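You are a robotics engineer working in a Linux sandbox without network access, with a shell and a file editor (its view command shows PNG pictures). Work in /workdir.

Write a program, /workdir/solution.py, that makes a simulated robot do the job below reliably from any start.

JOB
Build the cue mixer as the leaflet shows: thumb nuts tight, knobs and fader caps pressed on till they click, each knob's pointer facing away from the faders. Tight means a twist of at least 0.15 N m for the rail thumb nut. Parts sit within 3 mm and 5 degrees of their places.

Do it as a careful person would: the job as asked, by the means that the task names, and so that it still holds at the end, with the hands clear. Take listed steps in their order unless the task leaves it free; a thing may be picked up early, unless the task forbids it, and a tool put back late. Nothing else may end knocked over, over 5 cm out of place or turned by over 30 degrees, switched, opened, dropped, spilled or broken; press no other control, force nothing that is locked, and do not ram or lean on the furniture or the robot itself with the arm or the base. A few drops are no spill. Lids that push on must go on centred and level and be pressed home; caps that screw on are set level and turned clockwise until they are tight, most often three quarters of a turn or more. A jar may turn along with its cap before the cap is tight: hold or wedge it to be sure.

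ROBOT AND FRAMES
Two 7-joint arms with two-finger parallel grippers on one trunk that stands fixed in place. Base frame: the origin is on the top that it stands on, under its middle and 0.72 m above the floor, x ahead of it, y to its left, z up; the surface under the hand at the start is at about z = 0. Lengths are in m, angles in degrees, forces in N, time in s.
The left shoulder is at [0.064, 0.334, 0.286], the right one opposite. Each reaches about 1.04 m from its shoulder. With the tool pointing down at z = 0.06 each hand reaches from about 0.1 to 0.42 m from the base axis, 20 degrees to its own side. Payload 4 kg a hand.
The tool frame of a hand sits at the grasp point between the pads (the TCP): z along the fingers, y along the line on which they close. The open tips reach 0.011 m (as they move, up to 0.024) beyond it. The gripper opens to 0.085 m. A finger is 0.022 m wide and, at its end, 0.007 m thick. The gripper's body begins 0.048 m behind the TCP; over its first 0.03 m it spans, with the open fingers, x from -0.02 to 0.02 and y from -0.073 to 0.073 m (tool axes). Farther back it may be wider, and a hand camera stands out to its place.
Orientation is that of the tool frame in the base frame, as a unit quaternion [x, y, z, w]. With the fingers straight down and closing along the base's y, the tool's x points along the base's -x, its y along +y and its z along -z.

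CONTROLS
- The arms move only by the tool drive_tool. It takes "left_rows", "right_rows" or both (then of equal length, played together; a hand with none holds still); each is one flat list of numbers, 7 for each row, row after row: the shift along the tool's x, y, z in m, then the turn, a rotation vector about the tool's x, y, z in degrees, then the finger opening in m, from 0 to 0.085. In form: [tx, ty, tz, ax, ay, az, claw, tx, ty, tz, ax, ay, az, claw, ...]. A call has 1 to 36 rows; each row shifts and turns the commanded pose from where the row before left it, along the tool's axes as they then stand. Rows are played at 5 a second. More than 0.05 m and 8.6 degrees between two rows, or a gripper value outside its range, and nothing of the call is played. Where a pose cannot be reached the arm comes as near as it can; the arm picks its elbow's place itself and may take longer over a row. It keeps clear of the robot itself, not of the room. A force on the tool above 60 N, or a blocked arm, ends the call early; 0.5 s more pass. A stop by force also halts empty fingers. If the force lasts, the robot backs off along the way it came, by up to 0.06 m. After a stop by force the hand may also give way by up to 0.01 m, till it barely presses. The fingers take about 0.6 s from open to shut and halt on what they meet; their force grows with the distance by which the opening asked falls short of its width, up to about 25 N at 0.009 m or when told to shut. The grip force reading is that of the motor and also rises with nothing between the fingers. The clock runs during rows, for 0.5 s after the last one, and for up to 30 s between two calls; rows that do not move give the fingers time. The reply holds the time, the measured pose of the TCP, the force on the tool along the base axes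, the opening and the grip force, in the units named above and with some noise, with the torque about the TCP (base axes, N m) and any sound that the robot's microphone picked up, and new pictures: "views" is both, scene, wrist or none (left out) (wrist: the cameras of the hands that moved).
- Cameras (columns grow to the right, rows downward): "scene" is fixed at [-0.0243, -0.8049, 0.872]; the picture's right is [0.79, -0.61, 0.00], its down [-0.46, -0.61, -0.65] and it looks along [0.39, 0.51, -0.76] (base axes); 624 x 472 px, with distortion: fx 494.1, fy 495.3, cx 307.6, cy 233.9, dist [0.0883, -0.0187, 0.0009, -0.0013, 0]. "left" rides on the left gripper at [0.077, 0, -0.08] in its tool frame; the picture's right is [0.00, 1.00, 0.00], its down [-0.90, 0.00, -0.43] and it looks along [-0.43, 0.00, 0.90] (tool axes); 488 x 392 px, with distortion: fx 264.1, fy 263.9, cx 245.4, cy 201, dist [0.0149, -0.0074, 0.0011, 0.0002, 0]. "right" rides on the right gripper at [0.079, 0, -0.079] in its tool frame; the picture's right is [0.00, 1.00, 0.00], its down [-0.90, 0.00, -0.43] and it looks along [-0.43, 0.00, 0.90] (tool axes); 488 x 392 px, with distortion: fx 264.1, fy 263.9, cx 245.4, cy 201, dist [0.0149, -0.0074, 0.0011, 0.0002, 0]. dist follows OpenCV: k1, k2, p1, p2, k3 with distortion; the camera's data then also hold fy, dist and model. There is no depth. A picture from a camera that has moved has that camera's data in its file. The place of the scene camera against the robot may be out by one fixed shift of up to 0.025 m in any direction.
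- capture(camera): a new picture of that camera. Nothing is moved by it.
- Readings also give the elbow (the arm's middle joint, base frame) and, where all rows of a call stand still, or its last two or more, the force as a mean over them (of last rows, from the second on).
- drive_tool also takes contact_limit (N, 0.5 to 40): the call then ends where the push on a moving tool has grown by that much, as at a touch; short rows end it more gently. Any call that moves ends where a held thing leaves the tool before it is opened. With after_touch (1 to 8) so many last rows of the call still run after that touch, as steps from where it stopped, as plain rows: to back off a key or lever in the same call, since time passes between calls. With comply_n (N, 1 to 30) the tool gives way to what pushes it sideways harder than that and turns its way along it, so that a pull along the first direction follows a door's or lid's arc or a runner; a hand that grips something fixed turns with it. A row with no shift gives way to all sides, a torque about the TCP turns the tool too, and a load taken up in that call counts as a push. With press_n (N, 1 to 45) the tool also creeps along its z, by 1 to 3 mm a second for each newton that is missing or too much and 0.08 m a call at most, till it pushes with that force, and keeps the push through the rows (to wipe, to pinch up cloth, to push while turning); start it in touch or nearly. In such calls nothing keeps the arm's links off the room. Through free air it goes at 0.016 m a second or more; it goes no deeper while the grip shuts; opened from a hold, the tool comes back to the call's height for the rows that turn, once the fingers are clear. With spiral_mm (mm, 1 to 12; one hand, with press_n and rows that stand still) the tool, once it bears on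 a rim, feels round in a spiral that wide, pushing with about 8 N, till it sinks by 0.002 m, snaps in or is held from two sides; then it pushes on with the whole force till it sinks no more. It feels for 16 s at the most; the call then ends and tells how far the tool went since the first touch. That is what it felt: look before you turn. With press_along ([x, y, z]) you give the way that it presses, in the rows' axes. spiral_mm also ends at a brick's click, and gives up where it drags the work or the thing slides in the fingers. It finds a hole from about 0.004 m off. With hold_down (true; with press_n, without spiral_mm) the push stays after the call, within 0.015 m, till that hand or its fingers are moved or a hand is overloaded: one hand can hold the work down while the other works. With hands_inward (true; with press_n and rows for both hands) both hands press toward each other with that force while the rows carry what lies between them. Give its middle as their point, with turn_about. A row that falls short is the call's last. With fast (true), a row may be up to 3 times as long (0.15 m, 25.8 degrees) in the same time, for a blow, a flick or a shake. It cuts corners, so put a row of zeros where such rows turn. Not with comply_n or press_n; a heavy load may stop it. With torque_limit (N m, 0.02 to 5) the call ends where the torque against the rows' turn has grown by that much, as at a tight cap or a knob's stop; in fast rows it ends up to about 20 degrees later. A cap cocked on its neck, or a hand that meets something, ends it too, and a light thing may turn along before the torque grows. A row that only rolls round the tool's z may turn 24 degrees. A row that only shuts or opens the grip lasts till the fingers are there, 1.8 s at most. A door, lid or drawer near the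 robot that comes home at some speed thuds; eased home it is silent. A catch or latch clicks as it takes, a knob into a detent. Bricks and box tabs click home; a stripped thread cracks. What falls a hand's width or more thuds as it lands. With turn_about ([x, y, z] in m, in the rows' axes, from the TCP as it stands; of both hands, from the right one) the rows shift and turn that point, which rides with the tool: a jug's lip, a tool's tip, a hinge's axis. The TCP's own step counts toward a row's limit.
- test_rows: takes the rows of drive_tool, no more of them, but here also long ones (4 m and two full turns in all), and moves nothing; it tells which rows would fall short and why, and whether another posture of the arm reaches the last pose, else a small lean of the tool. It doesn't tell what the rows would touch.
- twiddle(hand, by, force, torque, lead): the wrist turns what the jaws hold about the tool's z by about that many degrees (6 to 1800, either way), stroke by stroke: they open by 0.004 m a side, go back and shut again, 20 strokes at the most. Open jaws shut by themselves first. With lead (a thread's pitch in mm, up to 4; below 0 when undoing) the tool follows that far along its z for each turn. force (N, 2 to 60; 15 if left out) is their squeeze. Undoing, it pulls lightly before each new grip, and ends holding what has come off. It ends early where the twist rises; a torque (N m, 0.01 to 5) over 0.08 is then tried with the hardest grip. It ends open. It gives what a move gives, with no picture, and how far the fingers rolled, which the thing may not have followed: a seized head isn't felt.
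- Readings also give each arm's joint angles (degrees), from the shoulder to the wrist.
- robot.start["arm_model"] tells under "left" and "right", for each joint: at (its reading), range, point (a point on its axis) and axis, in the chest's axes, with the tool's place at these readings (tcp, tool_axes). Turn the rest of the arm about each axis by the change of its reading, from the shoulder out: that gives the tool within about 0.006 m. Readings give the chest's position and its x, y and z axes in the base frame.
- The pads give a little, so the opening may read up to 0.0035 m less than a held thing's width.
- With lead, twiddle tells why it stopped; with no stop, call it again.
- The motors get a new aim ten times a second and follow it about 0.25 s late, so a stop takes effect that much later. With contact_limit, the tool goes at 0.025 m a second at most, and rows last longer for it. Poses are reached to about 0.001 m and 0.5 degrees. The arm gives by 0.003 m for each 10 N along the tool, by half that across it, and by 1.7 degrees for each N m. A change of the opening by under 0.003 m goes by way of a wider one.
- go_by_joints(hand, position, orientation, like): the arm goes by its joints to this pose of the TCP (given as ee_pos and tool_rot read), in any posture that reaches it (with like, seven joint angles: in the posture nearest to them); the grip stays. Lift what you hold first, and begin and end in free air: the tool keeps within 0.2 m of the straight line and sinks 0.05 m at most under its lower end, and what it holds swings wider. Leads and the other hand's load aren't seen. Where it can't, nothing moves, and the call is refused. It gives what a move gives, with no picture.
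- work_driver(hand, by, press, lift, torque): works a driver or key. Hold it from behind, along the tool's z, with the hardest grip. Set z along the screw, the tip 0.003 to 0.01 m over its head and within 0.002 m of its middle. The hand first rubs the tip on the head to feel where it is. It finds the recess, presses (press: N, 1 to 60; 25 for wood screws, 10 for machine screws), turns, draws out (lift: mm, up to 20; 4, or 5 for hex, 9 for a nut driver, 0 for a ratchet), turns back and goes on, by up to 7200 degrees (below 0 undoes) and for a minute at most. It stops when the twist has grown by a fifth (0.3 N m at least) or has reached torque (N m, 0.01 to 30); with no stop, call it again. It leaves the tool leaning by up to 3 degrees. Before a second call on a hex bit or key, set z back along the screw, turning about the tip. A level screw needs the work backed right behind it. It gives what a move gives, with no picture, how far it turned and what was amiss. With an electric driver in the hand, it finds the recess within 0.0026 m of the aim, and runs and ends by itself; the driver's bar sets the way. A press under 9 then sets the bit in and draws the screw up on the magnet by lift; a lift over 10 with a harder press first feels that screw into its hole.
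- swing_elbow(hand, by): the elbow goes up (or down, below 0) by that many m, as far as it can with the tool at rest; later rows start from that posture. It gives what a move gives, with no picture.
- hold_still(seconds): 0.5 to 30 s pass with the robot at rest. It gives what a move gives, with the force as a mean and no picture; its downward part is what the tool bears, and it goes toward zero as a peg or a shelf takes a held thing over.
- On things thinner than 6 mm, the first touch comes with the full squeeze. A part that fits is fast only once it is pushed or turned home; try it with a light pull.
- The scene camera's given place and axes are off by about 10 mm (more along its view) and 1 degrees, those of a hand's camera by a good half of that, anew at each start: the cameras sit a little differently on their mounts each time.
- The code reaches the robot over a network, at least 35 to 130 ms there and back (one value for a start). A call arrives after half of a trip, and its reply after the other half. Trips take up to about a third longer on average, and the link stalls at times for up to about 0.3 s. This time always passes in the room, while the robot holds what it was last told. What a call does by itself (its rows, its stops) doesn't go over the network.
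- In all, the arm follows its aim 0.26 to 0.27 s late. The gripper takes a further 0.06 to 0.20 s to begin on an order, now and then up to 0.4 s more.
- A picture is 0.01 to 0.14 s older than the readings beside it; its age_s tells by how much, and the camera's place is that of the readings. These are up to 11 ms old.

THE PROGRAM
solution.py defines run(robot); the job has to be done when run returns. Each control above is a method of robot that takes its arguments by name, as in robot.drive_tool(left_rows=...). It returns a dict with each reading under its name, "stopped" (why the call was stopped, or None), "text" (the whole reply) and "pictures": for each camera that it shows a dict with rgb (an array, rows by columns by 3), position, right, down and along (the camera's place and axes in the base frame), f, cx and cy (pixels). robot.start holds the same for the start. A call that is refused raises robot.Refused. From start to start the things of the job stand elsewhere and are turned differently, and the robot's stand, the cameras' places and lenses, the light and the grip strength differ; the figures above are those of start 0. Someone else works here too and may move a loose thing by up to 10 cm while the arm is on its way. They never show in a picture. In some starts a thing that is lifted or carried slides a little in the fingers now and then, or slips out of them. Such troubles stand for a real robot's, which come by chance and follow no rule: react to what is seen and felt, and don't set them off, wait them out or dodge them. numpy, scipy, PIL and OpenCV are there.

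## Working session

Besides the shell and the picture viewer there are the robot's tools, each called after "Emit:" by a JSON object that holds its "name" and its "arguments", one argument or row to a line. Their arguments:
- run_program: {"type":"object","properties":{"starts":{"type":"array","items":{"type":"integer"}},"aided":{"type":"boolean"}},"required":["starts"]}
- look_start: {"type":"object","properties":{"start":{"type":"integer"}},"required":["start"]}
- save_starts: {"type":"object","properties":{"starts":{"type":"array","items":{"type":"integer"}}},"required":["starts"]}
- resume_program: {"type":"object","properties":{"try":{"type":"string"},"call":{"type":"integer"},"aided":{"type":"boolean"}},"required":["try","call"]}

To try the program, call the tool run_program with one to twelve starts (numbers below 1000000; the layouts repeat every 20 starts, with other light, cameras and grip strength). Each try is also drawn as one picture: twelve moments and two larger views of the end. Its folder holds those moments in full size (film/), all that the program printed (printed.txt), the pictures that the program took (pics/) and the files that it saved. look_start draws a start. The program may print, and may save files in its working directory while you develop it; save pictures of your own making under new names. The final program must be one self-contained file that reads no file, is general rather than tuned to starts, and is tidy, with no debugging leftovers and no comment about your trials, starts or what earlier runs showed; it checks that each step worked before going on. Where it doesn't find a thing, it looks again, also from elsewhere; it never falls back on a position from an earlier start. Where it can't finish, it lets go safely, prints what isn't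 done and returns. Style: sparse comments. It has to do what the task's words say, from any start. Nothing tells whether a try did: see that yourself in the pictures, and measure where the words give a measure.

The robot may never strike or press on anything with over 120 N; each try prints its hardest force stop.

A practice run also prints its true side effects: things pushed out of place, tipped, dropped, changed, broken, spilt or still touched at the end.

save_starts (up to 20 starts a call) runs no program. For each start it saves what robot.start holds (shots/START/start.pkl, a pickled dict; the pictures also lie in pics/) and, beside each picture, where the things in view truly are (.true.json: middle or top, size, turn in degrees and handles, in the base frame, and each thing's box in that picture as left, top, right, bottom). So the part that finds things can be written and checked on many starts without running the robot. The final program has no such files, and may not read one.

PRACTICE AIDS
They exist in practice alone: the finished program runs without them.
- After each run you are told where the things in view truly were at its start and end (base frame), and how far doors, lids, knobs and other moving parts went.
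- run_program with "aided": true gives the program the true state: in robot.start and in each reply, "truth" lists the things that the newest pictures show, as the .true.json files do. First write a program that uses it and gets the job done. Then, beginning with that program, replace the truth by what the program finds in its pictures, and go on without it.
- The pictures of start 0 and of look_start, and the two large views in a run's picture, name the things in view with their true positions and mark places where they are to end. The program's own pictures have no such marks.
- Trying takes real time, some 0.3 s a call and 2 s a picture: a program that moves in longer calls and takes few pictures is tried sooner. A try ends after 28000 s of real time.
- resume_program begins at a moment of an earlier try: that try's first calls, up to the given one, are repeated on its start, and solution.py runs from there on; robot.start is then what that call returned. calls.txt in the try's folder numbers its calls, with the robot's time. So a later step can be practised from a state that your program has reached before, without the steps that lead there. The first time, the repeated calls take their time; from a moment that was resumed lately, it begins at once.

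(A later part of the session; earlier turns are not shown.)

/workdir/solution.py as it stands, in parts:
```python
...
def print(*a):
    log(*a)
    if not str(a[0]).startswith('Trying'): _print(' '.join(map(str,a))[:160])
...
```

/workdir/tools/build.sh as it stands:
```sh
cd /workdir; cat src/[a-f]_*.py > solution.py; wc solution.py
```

```bash
cd /workdir && cat runs/028_start66/printed.txt | cut -c1-400 | head -40; tail -30 runs/028_start66/calls.txt | cut -c1-160; ls runs/030_start66 runs/031_start66; for r in 030 031 032; do echo $r; cat runs/${r}_start66/log.txt | cut -c1-250 | head -24; done
```

```text
[{'name': 'mixer frame', 'centre': [0.43, 0.33, 0.03], 'size': [0.256, 0.204, 0.059], 'yaw': 178.0, 'tilt': 0, 'foot_top_z': [0.0, 0.059]}, {'name': 'vocal strip', 'centre': [0.496, 0.327, 0.034], 'size': [0.043, 0.18, 0.044], 'yaw': 178.0, 'tilt': 0, 'foot_top_z': [0.012, 0.056]}, {'name': 'guitar  0.014
0 0.06 0.014 [{'name': 'mixer frame', 'centre': [0.43, 0.33, 0.03], 'size': [0.256, 0.204, 0.059], 'yaw': 178.0, 'tilt': 0, 'foot_top_z': [0.0, 0.059]}, {'name': 'vocal strip', 'centre': [0.496, 0.327, 0.034], 'size': [0.043, 0.18, 0.044], 'yaw': 178.0, 'tilt': 0, 'foot_top_z': [0.012, 0.056]}, {'name': 'guitar 
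1 0.1 0.07 [{'name': 'mixer frame', 'centre': [0.43, 0.33, 0.03], 'size': [0.256, 0.204, 0.059], 'yaw': 178.0, 'tilt': 0, 'foot_top_z': [0.0, 0.059]}, {'name': 'vocal strip', 'centre': [0.496, 0.327, 0.034], 'size': [0.043, 0.18, 0.044], 'yaw': 178.0, 'tilt': 0, 'foot_top_z': [0.012, 0.056]}, {'name': 'guitar 
2 0.12 0.029 [{'name': 'mixer frame', 'centre': [0.43, 0.33, 0.03], 'size': [0.256, 0.204, 0.059], 'yaw': 178.0, 'tilt': 0, 'foot_top_z': [0.0, 0.059]}, {'name': 'vocal strip', 'centre': [0.496, 0.327, 0.034], 'size': [0.043, 0.18, 0.044], 'yaw': 178.0, 'tilt': 0, 'foot_top_z': [0.012, 0.056]}, {'name': 'guitar 
3 0.05 0.03 [{'name': 'mixer frame', 'centre': [0.43, 0.33, 0.03], 'size': [0.256, 0.204, 0.059], 'yaw': 178.0, 'tilt': 0, 'foot_top_z': [0.0, 0.059]}, {'name': 'vocal strip', 'centre': [0.496, 0.327, 0.034], 'size': [0.043, 0.18, 0.044], 'yaw': 178.0, 'tilt': 0, 'foot_top_z': [0.012, 0.056]}, {'name': 'guitar 
4 0.09 0.03 [{'name': 'mixer frame', 'centre': [0.43, 0.33, 0.03], 'size': [0.256, 0.204, 0.059], 'yaw': 178.0, 'tilt': 0, 'foot_top_z': [0.0, 0.059]}, {'name': 'vocal strip', 'centre': [0.496, 0.327, 0.034], 'size': [0.043, 0.18, 0.044], 'yaw': 178.0, 'tilt': 0, 'foot_top_z': [0.012, 0.056]}, {'name': 'guitar 
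5 0.09 0.046 [{'name': 'mixer frame', 'centre': [0.43, 0.33, 0.03], 'size': [0.256, 0.204, 0.059], 'yaw': 178.0, 'tilt': 0, 'foot_top_z': [0.0, 0.059]}, {'name': 'vocal strip', 'centre': [0.496, 0.327, 0.034], 'size': [0.043, 0.18, 0.044], 'yaw': 178.0, 'tilt': 0, 'foot_top_z': [0.012, 0.056]}, {'name': 'guitar 
6 0.07 0.051 [{'name': 'mixer frame', 'centre': [0.43, 0.33, 0.03], 'size': [0.256, 0.204, 0.059], 'yaw': 178.0, 'tilt': 0, 'foot_top_z': [0.0, 0.059]}, {'name': 'vocal strip', 'centre': [0.496, 0.327, 0.034], 'size': [0.043, 0.18, 0.044], 'yaw': 178.0, 'tilt': 0, 'foot_top_z': [0.012, 0.056]}, {'name': 'guitar 
7 0.1 0.045 [{'name': 'mixer frame', 'centre': [0.43, 0.33, 0.03], 'size': [0.256, 0.204, 0.059], 'yaw': 178.0, 'tilt': 0, 'foot_top_z': [0.0, 0.059]}, {'name': 'vocal strip', 'centre': [0.496, 0.327, 0.034], 'size': [0.043, 0.18, 0.044], 'yaw': 178.0, 'tilt': 0, 'foot_top_z': [0.012, 0.056]}, {'name': 'guitar 
0.12 stopped in row 3 (left hand): the torque -0.05 19.4 [{'name': 'mixer frame', 'centre': [0.43, 0.33, 0.03], 'size': [0.256, 0.204, 0.059], 'yaw': 178.0, 'tilt': 0, 'foot_top_z': [0.0, 0.059]}, {'name': 'vocal strip', 'centre': [0.496, 0.327, 0.034], 'size': [0.043, 0.18, 0.044], 'yaw': 178.0, 'tilt': 0, 'foot_top_z': [0.012, 0.056]}, {'name': 'guitar 
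0.13 stopped in row 4 (left hand): the torque -0.06 19.5 [{'name': 'mixer frame', 'centre': [0.43, 0.33, 0.03], 'size': [0.256, 0.204, 0.059], 'yaw': 178.0, 'tilt': 0, 'foot_top_z': [0.0, 0.059]}, {'name': 'vocal strip', 'centre': [0.496, 0.327, 0.034], 'size': [0.043, 0.18, 0.044], 'yaw': 178.0, 'tilt': 0, 'foot_top_z': [0.012, 0.056]}, {'name': 'guitar 
0.14 stopped in row 4 (left hand): the torque -0.08 19.7 [{'name': 'mixer frame', 'centre': [0.43, 0.33, 0.03], 'size': [0.256, 0.204, 0.059], 'yaw': 178.0, 'tilt': 0, 'foot_top_z': [0.0, 0.059]}, {'name': 'vocal strip', 'centre': [0.496, 0.327, 0.034], 'size': [0.043, 0.18, 0.044], 'yaw': 178.0, 'tilt': 0, 'foot_top_z': [0.012, 0.056]}, {'name': 'guitar 
0.15 stopped in row 4 (left hand): the torque -0.06 20.2 [{'name': 'mixer frame', 'centre': [0.43, 0.33, 0.03], 'size': [0.256, 0.204, 0.059], 'yaw': 178.0, 'tilt': 0, 'foot_top_z': [0.0, 0.059]}, {'name': 'vocal strip', 'centre': [0.496, 0.327, 0.034], 'size': [0.043, 0.18, 0.044], 'yaw': 178.0, 'tilt': 0, 'foot_top_z': [0.012, 0.056]}, {'name': 'guitar 
0.16  0.04 19.5 [{'name': 'mixer frame', 'centre': [0.43, 0.33, 0.03], 'size': [0.256, 0.204, 0.059], 'yaw': 178.0, 'tilt': 0, 'foot_top_z': [0.0, 0.059]}, {'name': 'vocal strip', 'centre': [0.496, 0.327, 0.034], 'size': [0.043, 0.18, 0.044], 'yaw': 178.0, 'tilt': 0, 'foot_top_z': [0.012, 0.056]}, {'name': 'guitar 
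0.18  0.04 19.2 [{'name': 'mixer frame', 'centre': [0.43, 0.33, 0.03], 'size': [0.256, 0.204, 0.059], 'yaw': 178.0, 'tilt': 0, 'foot_top_z': [0.0, 0.059]}, {'name': 'vocal strip', 'centre': [0.496, 0.327, 0.034], 'size': [0.043, 0.18, 0.044], 'yaw': 178.0, 'tilt': 0, 'foot_top_z': [0.012, 0.056]}, {'name': 'guitar 
 .0
right_joint angles: [-88.6, 3.6, 8.3, 93.1, -0.8, 83.4, 1.3]
right_elbow: [0.0535, -0.3553, 0.7038]
chest position: [-0.0002, 0.0001, 0.2859]
chest axes: [[1.0, 0.0, 0.0], [0.0, 1.0, 0.0], [0.0, 0.0, 1.0]]
fingers rolled: 2.0
strokes: 2
stopped: the twist at the wrist rose to the torque asked for
[{'name': 'mixer frame', 'centre': [0.43, 0.33, 0.03], 'size': [0.256, 0.204, 0.059], 'yaw': 178.0, 'tilt': 0, 'foot_top_z': [0.0, 0.059]}, {'name': 'vocal strip', 'centre': [0.496, 0.327, 0.034], 'size': [0.043, 0.18, 0.044], 'yaw': 178.0, 'tilt': 0, 'foot_top_z': [0.012, 0.056]}, {'name': 'guitar 
 .0, -0.01, -0.01]
right_opening: 0.0045
right_grasp_force: 0.1
right_joint angles: [-88.6, 3.6, 8.4, 93.1, -0.8, 83.4, 1.3]
right_elbow: [0.0535, -0.3553, 0.7038]
chest position: [-0.0002, 0.0001, 0.2859]
chest axes: [[1.0, 0.0, 0.0], [0.0, 1.0, 0.0], [0.0, 0.0, 1.0]]
fingers rolled: 90.0
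strokes: 2
[{'name': 'mixer frame', 'centre': [0.43, 0.33, 0.03], 'size': [0.256, 0.204, 0.059], 'yaw': 178.0, 'tilt': 0, 'foot_top_z': [0.0, 0.059]}, {'name': 'vocal strip', 'centre': [0.496, 0.327, 0.034], 'size': [0.043, 0.18, 0.044], 'yaw': 178.0, 'tilt': 0, 'foot_top_z': [0.012, 0.056]}, {'name': 'guitar 
356 791.2 s drive_tool
357 792.0 s drive_tool
358 793.5 s drive_tool
359 794.3 s drive_tool
360 795.5 s drive_tool
361 796.5 s drive_tool
362 797.7 s drive_tool
363 798.5 s drive_tool
364 799.4 s drive_tool
365 801.1 s drive_tool
366 802.3 s drive_tool
367 803.1 s drive_tool
368 804.2 s drive_tool
369 806.1 s drive_tool
370 807.1 s drive_tool
371 807.9 s drive_tool
372 809.1 s drive_tool
373 810.8 s drive_tool
374 812.0 s drive_tool
375 812.8 s drive_tool
376 814.2 s drive_tool
377 816.5 s drive_tool
378 817.8 s drive_tool
379 818.5 s drive_tool
380 819.6 s drive_tool
381 821.7 s drive_tool
382 833.4 s twiddle
383 834.7 s drive_tool
384 844.1 s twiddle
385 845.4 s drive_tool
runs/030_start66:
calls.txt
film
film.png
out.txt
pics
printed.txt
solution.py

runs/031_start66:
calls.txt
film
film.png
out.txt
pics
printed.txt
solution.py
030
031
032cat: runs/030_start66/log.txt: No such file or directory
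cat: runs/031_start66/log.txt: No such file or directory
cat: runs/032_start66/log.txt: No such file or directory
```

```bash
cd /workdir && for r in 030 031 032 036 037; do echo "== $r"; cat runs/${r}_start66/out.txt 2>/dev/null| cut -c1-260 | head -16; done; cat runs/037_start66/solution.py | head -50 | cut -c1-200
```

```text
== 030
back -41.33 18.0
0 -43.23 16.0 -0.01 [1.9, -2.9, 0.5]
1 -45.08 14.0 -0.01 [0.2, -1.0, -0.3]
2 -47.08 12.0 0.02 [2.1, -0.3, -0.3]
3 -49.04 10.0 0.05 [0.5, 0.0, 0.2]
4 -50.99 8.0 0.01 [1.7, -2.2, -0.4]
5 -53.06 6.0 0.07 [1.3, -2.5, -0.7]
6 -54.83 4.0 0.07 [1.0, -2.7, 1.3]
7 -57.01 2.0 0.02 [-0.8, -2.0, 0.3]
8 -58.9 0.0 0.05 [0.1, -1.2, 0.6]
9 -61.04 -2.0 0.04 [0.1, -1.1, -0.1]
10 -63.07 -4.0 0.06 [-0.5, -0.4, 0.2]
11 -65.18 -5.0 0.1 [-0.7, -0.3, -0.2]
12 -67.04 -6.0 0.1 [0.0, 0.2, -0.1]
13 -68.91 -7.0 0.09 [-1.0, -0.8, -0.2]
14 -70.89 -7.0 0.06 [-1.3, -1.3, 0.1]
== 031
plain3 -8.0
fresh3 -9.0
fresh8 -9.0
fresh20 -11.0
closing8 -11.0
closing wide -11.0
[-1.3, 2.8, 1.6]
side -12.0
[1.7, -2.9, -0.3] [-0.18, -0.1, -0.02]
tilt -12.0
stopped in row 12 (left hand): the force on the tool changed by as much as was asked; the commanded pose now lies on the row's line, as far along as the tool got [0.5303, 0.2435, 0.0892]
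[-10.6, 0.6, 34.9] [0.19, 0.28, 0.24]
top -12.0
== 032
up 20 2 (-10.0, [0.43, 0.33, 0.03]) [-1.7, -0.7, 1.2] 1.8
up 24 3 (-10.0, [0.43, 0.33, 0.03]) [-2.8, -0.1, 0.6] 2.1
up 13 3 (-10.0, [0.43, 0.33, 0.03]) [0.8, -1.7, 0.6] 2.0
up 8 5 (-8.0, [0.43, 0.33, 0.03]) [-2.1, 1.5, -0.2] 3.1
up 20 2 (-10.0, [0.43, 0.33, 0.03]) [-1.5, 1.8, 3.1] 1.8
[0.5248, 0.2409, 0.0767] [-12.7, 45.0, -49.7, 114.9, 77.9, 49.4, -111.2] None
lean 3 13 (-9.0, [0.43, 0.33, 0.03]) [-1.9, 2.4, -0.1] 4.0
lean 8 5 (-9.0, [0.43, 0.33, 0.03]) [-0.4, 0.9, 0.2] 2.3
lean 13 3 (-10.0, [0.43, 0.33, 0.03]) [-1.8, 2.7, -0.2] 2.0
lean 20 2 (-10.0, [0.43, 0.33, 0.03]) [-1.0, 1.1, -0.2] 1.9
lean 20 3 (-12.0, [0.43, 0.33, 0.03]) [1.9, 2.8, 0.1] 2.3
== 036
[0.53, 0.2439, 0.0892] 3.0
[-10.8, 1.4, 40.1] [0.26, 0.41, 0.05] 0.0151
0.08 True -55.9 -56.6 1.0 0.06 [0.1, -1.0, 0.9] -0.02 0.0128
0.1 True -56.6 -57.0 -1.0 0.06 [-0.6, -0.2, 1.0] 0.0 0.013
0.12 True -57.0 -57.5 -2.0 -0.03 [-1.6, -0.2, 0.7] 0.04 0.0133
0.14 True -57.4 -57.8 -4.0 0.05 [-1.1, -0.2, 0.7] 0.02 0.0131
0.16 True -57.9 -58.1 -5.0 0.09 [-1.2, 0.7, 1.1] -0.01 0.0129
0.18 True -58.2 -58.4 -5.0 0.11 [-0.1, 0.0, 1.8] 0.01 0.0132
0.2 True -58.4 -58.6 -5.0 0.05 [-0.6, 0.5, 1.4] 0.02 0.0128
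0.23 True -58.6 -61.6 -5.0 -0.01 [-0.7, 0.4, 1.5] -0.06 0.0132
0.26 False -61.7 -81.5 -6.0 0.1 [-15.9, -0.5, 40.9] 0.28 0.0141
0.3 False -81.9 -102.0 -6.0 0.11 [-0.8, -2.3, 5.4] 0.05 0.0783
== 037
slow 3 8 -7.0 None [-0.6, -0.6, 0.0]
slow wide 3 8 -7.0 None [0.6, 0.6, 0.5]
slow x3 3 4 -8.0 None [-1.6, 2.9, 0.0]
q 20 4 -11.0 None [-0.5, 0.7, 0.2]
q wide 20 4 -10.0 None [-1.7, -0.5, 2.7]
q x3 20 1 -10.0 None [-0.6, -0.1, 2.1]
q x3 20 4 -11.0 None [0.4, 0.8, 0.2]
q 24 7 -10.0 None [0.1, -0.9, 2.9]
row 1 steps farther than a row can; nothing moved
pull 20 4 -11.0 None [-1.5, 0.9, -0.4]
pull 3 8 -11.0 None [-2.0, 2.3, -2.6]
side 20 4 -11.0 [-8.5, 3.3, 4.1] [0.3, 5.9, -0.9]
side 20 4 -11.0 [8.3, -2.8, -0.3] [0.6, -4.8, 0.6]
side 3 8 -11.0 [-6.0, 6.0, 2.1] [-2.7, 5.3, 0.3]
side8 20 4 -11.0 [-14.1, 4.3, 2.3] [-0.2, 11.1, 0.7]
import numpy as np
def run(robot):
    F=open('out.txt','w')
    def P(*a): print(*a,file=F,flush=True)
    def nut(r):
        p=np.array(r['left_ee_pos'])
        return min([t for t in r['truth'] if 'nut' in t['name']],key=lambda t:np.linalg.norm(np.array(t['centre'])-p))['yaw']
    D=lambda rows,**k: robot.drive_tool(left_rows=[float(x) for x in rows],**k)
    O=0.030
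    def roll(a,n,o,dz=0,**k): return D([0,0,dz,0,0,a,o]*n,fast=abs(a)>8,**k)
    def trial(name,a,n,wide=O,reps=1,dz=0,pre=None,about=None):
        D([0]*7); roll(-3,3,0); D([0]*6+[O]); roll(9,1,O)
        for _ in range(reps):
            roll(-a*n/12,6,wide); D([0]*7); f=None
            if pre: f=D(pre+[0])['left_wrist_force']
            r=roll(a,n,0,dz,**({'turn_about':about} if about else {})); g=r['left_wrist_force']; D([0]*6+[O])
            roll(-a*n/12,6,O,-dz*n/6,**({'turn_about':about} if about else {}))
            if pre: D([-x for x in pre]+[O])
        P(name,a,n,nut(D([0]*6+[O],views='wrist')),f,g)
    trial('slow',3,8); trial('slow wide',3,8,0.06); trial('slow x3',3,4,reps=3)
    trial('q',20,4); trial('q wide',20,4,0.06); trial('q x3',20,1,reps=3); trial('q x3',20,4,reps=3); trial('q',24,7)
    try: trial('qq',50,3)
    except Exception as e: P(str(e)[:100]); D([0]*6+[O]); roll(12.5,6,O)
    trial('pull',20,4,dz=-0.0007); trial('pull',3,8,dz=-0.0003)
    trial('side',20,4,pre=[0,0.004,0,0,0,0],about=[0,-0.004,0]); trial('side',20,4,pre=[0,-0.004,0,0,0,0],about=[0,0.004,0]); trial('side',3,8,pre=[0,0.004,0,0,0,0],about=[0,-0.004,0])
    trial('side8',20,4,pre=[0,0.008,0,0,0,0],about=[0,-0.008,0])
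```

```bash
cd /workdir && bash tools/build.sh && cat > tools/unused.py <<'EOF'
import ast,collections,re
src=open('/workdir/solution.py').read(); t=ast.parse(src)
loads=collections.Counter(); 
for n in ast.walk(t):
    if isinstance(n,ast.Name) and isinstance(n.ctx,ast.Load): loads[n.id]+=1
    if isinstance(n,ast.Attribute) and isinstance(n.ctx,ast.Load): loads[n.attr]+=1
for n in ast.walk(t):
    if isinstance(n,(ast.FunctionDef,ast.ClassDef)) and not loads[n.name] and not n.name.startswith('__'): print('def',n.name)
    if isinstance(n,ast.Attribute) and isinstance(n.ctx,ast.Store) and not loads[n.attr]: print('attr',n.attr)
    if isinstance(n,(ast.Import,ast.ImportFrom)):
        for a in n.names:
            if not loads[a.asname or a.name]: print('import',a.name)
    if isinstance(n,ast.FunctionDef):
        L={x.id for x in ast.walk(n) if isinstance(x,ast.Name) and isinstance(x.ctx,ast.Load)}
        S={x.id for x in ast.walk(n) if isinstance(x,ast.Name) and isinstance(x.ctx,ast.Store)}|{a.arg for a in n.args.args}
        for s in S-L-{'_','self'}: print('local',n.name,s)
for n in t.body:
    if isinstance(n,ast.Assign):
        for x in ast.walk(n):
            if isinstance(x,ast.Name) and isinstance(x.ctx,ast.Store) and not loads[x.id]: print('const',x.id)
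# defaults never overridden
calls=collections.defaultdict(list)
for n in ast.walk(t):
    if isinstance(n,ast.Call): calls[getattr(n.func,'id',getattr(n.func,'attr',None))].append(n)
def check(f,name,off):
    A=[a.arg for a in f.args.args][off:]
    for i,a in enumerate(A):
        if i>=len(A)-len(f.args.defaults) and not any(len(c.args)>i or any(k.arg in(a,None) for k in c.keywords) or any(isinstance(x,ast.Starred) for x in c.args) for c in calls[name]): print('default never given',name,a)
for n in t.body:
    if isinstance(n,ast.FunctionDef): check(n,n.name,0)
    if isinstance(n,ast.ClassDef):
        for f in n.body:
            if isinstance(f,ast.FunctionDef): check(f,n.name if f.name=='__init__' else f.name,1)
print('longest',max(map(len,src.splitlines())))
EOF
python3 tools/unused.py; grep -n "#" solution.py; cat src/a_geom.py
```

```text
  2113  12921 104443 solution.py
local find_frame quality
default never given leave_out border
default never given drive still
default never given look_at earlier
default never given beside z
longest 130
18:# ---------------------------------------------------------------- geometry
89:# ---------------------------------------------------------------- arm and gripper
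151:# ---------------------------------------------------------------- pictures
231:# ---------------------------------------------------------------- shapes of the things
350:# ---------------------------------------------------------------- fitting shapes to pictures
524:# ---------------------------------------------------------------- colours
526:# Log of red over green, of blue over green and of green, each less the table's.
638:# ---------------------------------------------------------------- parts and their places
697:# ---------------------------------------------------------------- recognising parts
866:# ---------------------------------------------------------------- what is where
1112:# ---------------------------------------------------------------- planning
1453:# ---------------------------------------------------------------- moving the arms
1622:# ---------------------------------------------------------------- the job
"""Builds the cue mixer with two arms. Lengths are in mm, angles in degrees, poses are 4x4 matrices."""
import itertools
import re

import cv2
import numpy as np
from scipy import ndimage
from scipy.optimize import least_squares
from scipy.spatial import cKDTree
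from scipy.spatial.transform import Rotation

HANDS = ("left", "right")
SIDE = {"left": 1, "right": -1}
UP = np.array([0.0, 0.0, 1.0])
norm = np.linalg.norm


# ---------------------------------------------------------------- geometry

def pose(xyz=(0, 0, 0), yaw=0.0, pitch=0.0, roll=0.0):
    xyz = np.asarray(xyz, float)
    angles = np.stack(np.broadcast_arrays(yaw, pitch, roll, xyz[..., 0])[:3], -1)
    T = np.zeros(angles.shape[:-1] + (4, 4))
    turns = Rotation.from_euler("ZYX", angles.reshape(-1, 3), degrees=True).as_matrix()
    T[..., :3, :3] = turns.reshape(angles.shape[:-1] + (3, 3))
    T[..., :3, 3] = xyz
    T[..., 3, 3] = 1
    return T


def downward(xyz, yaw, lean=0.0):
    """Tool pose with its camera side toward yaw; a positive lean raises that side."""
    return pose(xyz, yaw, -np.asarray(lean, float), 180)


def inv(T):
    return np.linalg.inv(T)


def apply(T, X):
    X = np.asarray(X, float)
    if X.ndim == 1:
        return T[..., :3, :3] @ X + T[..., :3, 3]
    return X @ np.swapaxes(T[..., :3, :3], -1, -2) + T[..., None, :3, 3]


def shifted(T, by):
    return pose(by) @ T


def nudged(T, step):
    """T after a shift and a turn (a rotation vector) along its own axes."""
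    D = np.eye(4)
    D[:3, :3] = cv2.Rodrigues(np.radians(step[3:6]))[0]
    D[:3, 3] = step[:3]
    return T @ D


def unit(v):
    return v / np.maximum(norm(v, axis=-1, keepdims=True), 1e-9)


def wrap(angle):
    return (angle + 180) % 360 - 180


def azimuth(v):
    return np.degrees(np.arctan2(v[..., 1], v[..., 0]))


def heading(angle):
    a = np.radians(angle)
    return np.stack([np.cos(a), np.sin(a), 0 * a], -1)


def angle_between(a, b):
    return np.degrees(np.arccos(np.clip((unit(a) * unit(b)).sum(-1), -1, 1)))


def turn_between(A, B):
    trace = (A[..., :3, :3] * B[..., :3, :3]).sum((-1, -2))
    return np.degrees(np.arccos(np.clip((trace - 1) / 2, -1, 1)))


def grid(*axes):
    return np.stack(np.meshgrid(*axes, indexing="ij"), -1).reshape(-1, len(axes)).astype(float)


# ---------------------------------------------------------------- arm and gripper

SHOULDER = {h: np.array([60.0, 330.0 * SIDE[h], 286.0]) for h in HANDS}
UPPER_ARM, FOREARM, WRIST = 420.8, 314.3, 309.5
JOINT_SIGNS = {"left": [-1, 1, 1, 1, 1, 1, 1], "right": [1, 1, -1, 1, -1, 1, -1]}
JOINT_LOW = np.array([-150, -60, -1, 12, -120, -113, -160])
JOINT_HIGH = np.array([95, 110, 1, 141.5, 120, 113, 160])


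def joints(hand, T):
    """Elbow-up joint angles for tool poses."""
    w = T[..., :3, 3] - WRIST * T[..., :3, 2] - SHOULDER[hand]
    reach = norm(w, axis=-1)
    bend = np.arccos(np.clip((reach ** 2 - UPPER_ARM ** 2 - FOREARM ** 2) / (2 * UPPER_ARM * FOREARM), -1, 1))
    lift = np.arccos(w[..., 2] / reach) - np.arctan2(FOREARM * np.sin(bend), UPPER_ARM + FOREARM * np.cos(bend))
    forearm = pose(yaw=azimuth(w), pitch=np.degrees(lift + bend))
    M = np.swapaxes(forearm, -1, -2) @ T
    flip = np.where(M[..., 0, 2] < 0, -1, 1)
    wrist = [np.arctan2(flip * M[..., 1, 2], flip * M[..., 0, 2]), flip * np.arccos(np.clip(M[..., 2, 2], -1, 1)),
             np.arctan2(-flip * M[..., 2, 1], flip * M[..., 2, 0])]
    return np.degrees(np.stack([np.radians(azimuth(w)), lift, 0 * lift, bend] + wrist, -1)) * JOINT_SIGNS[hand]


def tool_at(hand, q):
    q = (q * JOINT_SIGNS[hand]).T
    elbow = pose(SHOULDER[hand], q[0], q[1]) @ pose(UPPER_ARM * UP, q[2], q[3])
    return elbow @ pose(FOREARM * UP, q[4], q[5]) @ pose(WRIST * UP, q[6] + 180)


def slack(hand, T):
    """Degrees left to the nearest joint limit; below zero where the pose is out of reach."""
    q = joints(hand, T)
    return np.delete(np.minimum(q - JOINT_LOW, JOINT_HIGH - q), 2, -1).min(-1)


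def fingertip(opening):
    return float(np.interp(opening, [0, 18, 30, 50, 85], [24.0, 24.3, 23.6, 20.9, 11.0]))


def gripper_boxes(opening, shut=None):
    """Low and high corners, in the tool frame, of the fingers as they go from opening to shut, and of the hand."""
    y, inner, tip = opening / 2, (opening if shut is None else shut) / 2, fingertip(opening)
    half = np.array([[(-11, inner, tip - 40), (11, y + 7.5, tip)],
                     [(-10, inner + 5, tip - 46), (10, y + 13, tip - 10)],
                     [(-15, 0, -48), (15, min(y + 38, 73), tip - 45)],
                     [(-20, 0, -100), (20, 60 + 0.3 * y, -48)]])
    rest = [[(-40, -44, -110), (40, 44, -78)], [(40, -28, -115), (105, 28, -66)], [(-46, -46, -350), (76, 46, -110)]]
    return np.concatenate([half, np.sort(half * [1, -1, 1], axis=1), rest])


def corners(low, high):
    return grid(*zip(low, high))


def straight(A, B, step=40.0):
    """Poses from after A up to B."""
    count = max(1, int(np.ceil(max(norm(B[:3, 3] - A[:3, 3]) / step, turn_between(A, B) / 8))))
    D = inv(A) @ B
    whole = np.r_[D[:3, 3], Rotation.from_matrix(D[:3, :3]).as_rotvec(degrees=True)]
    return [nudged(A, whole * i / count) for i in range(1, count + 1)]
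```

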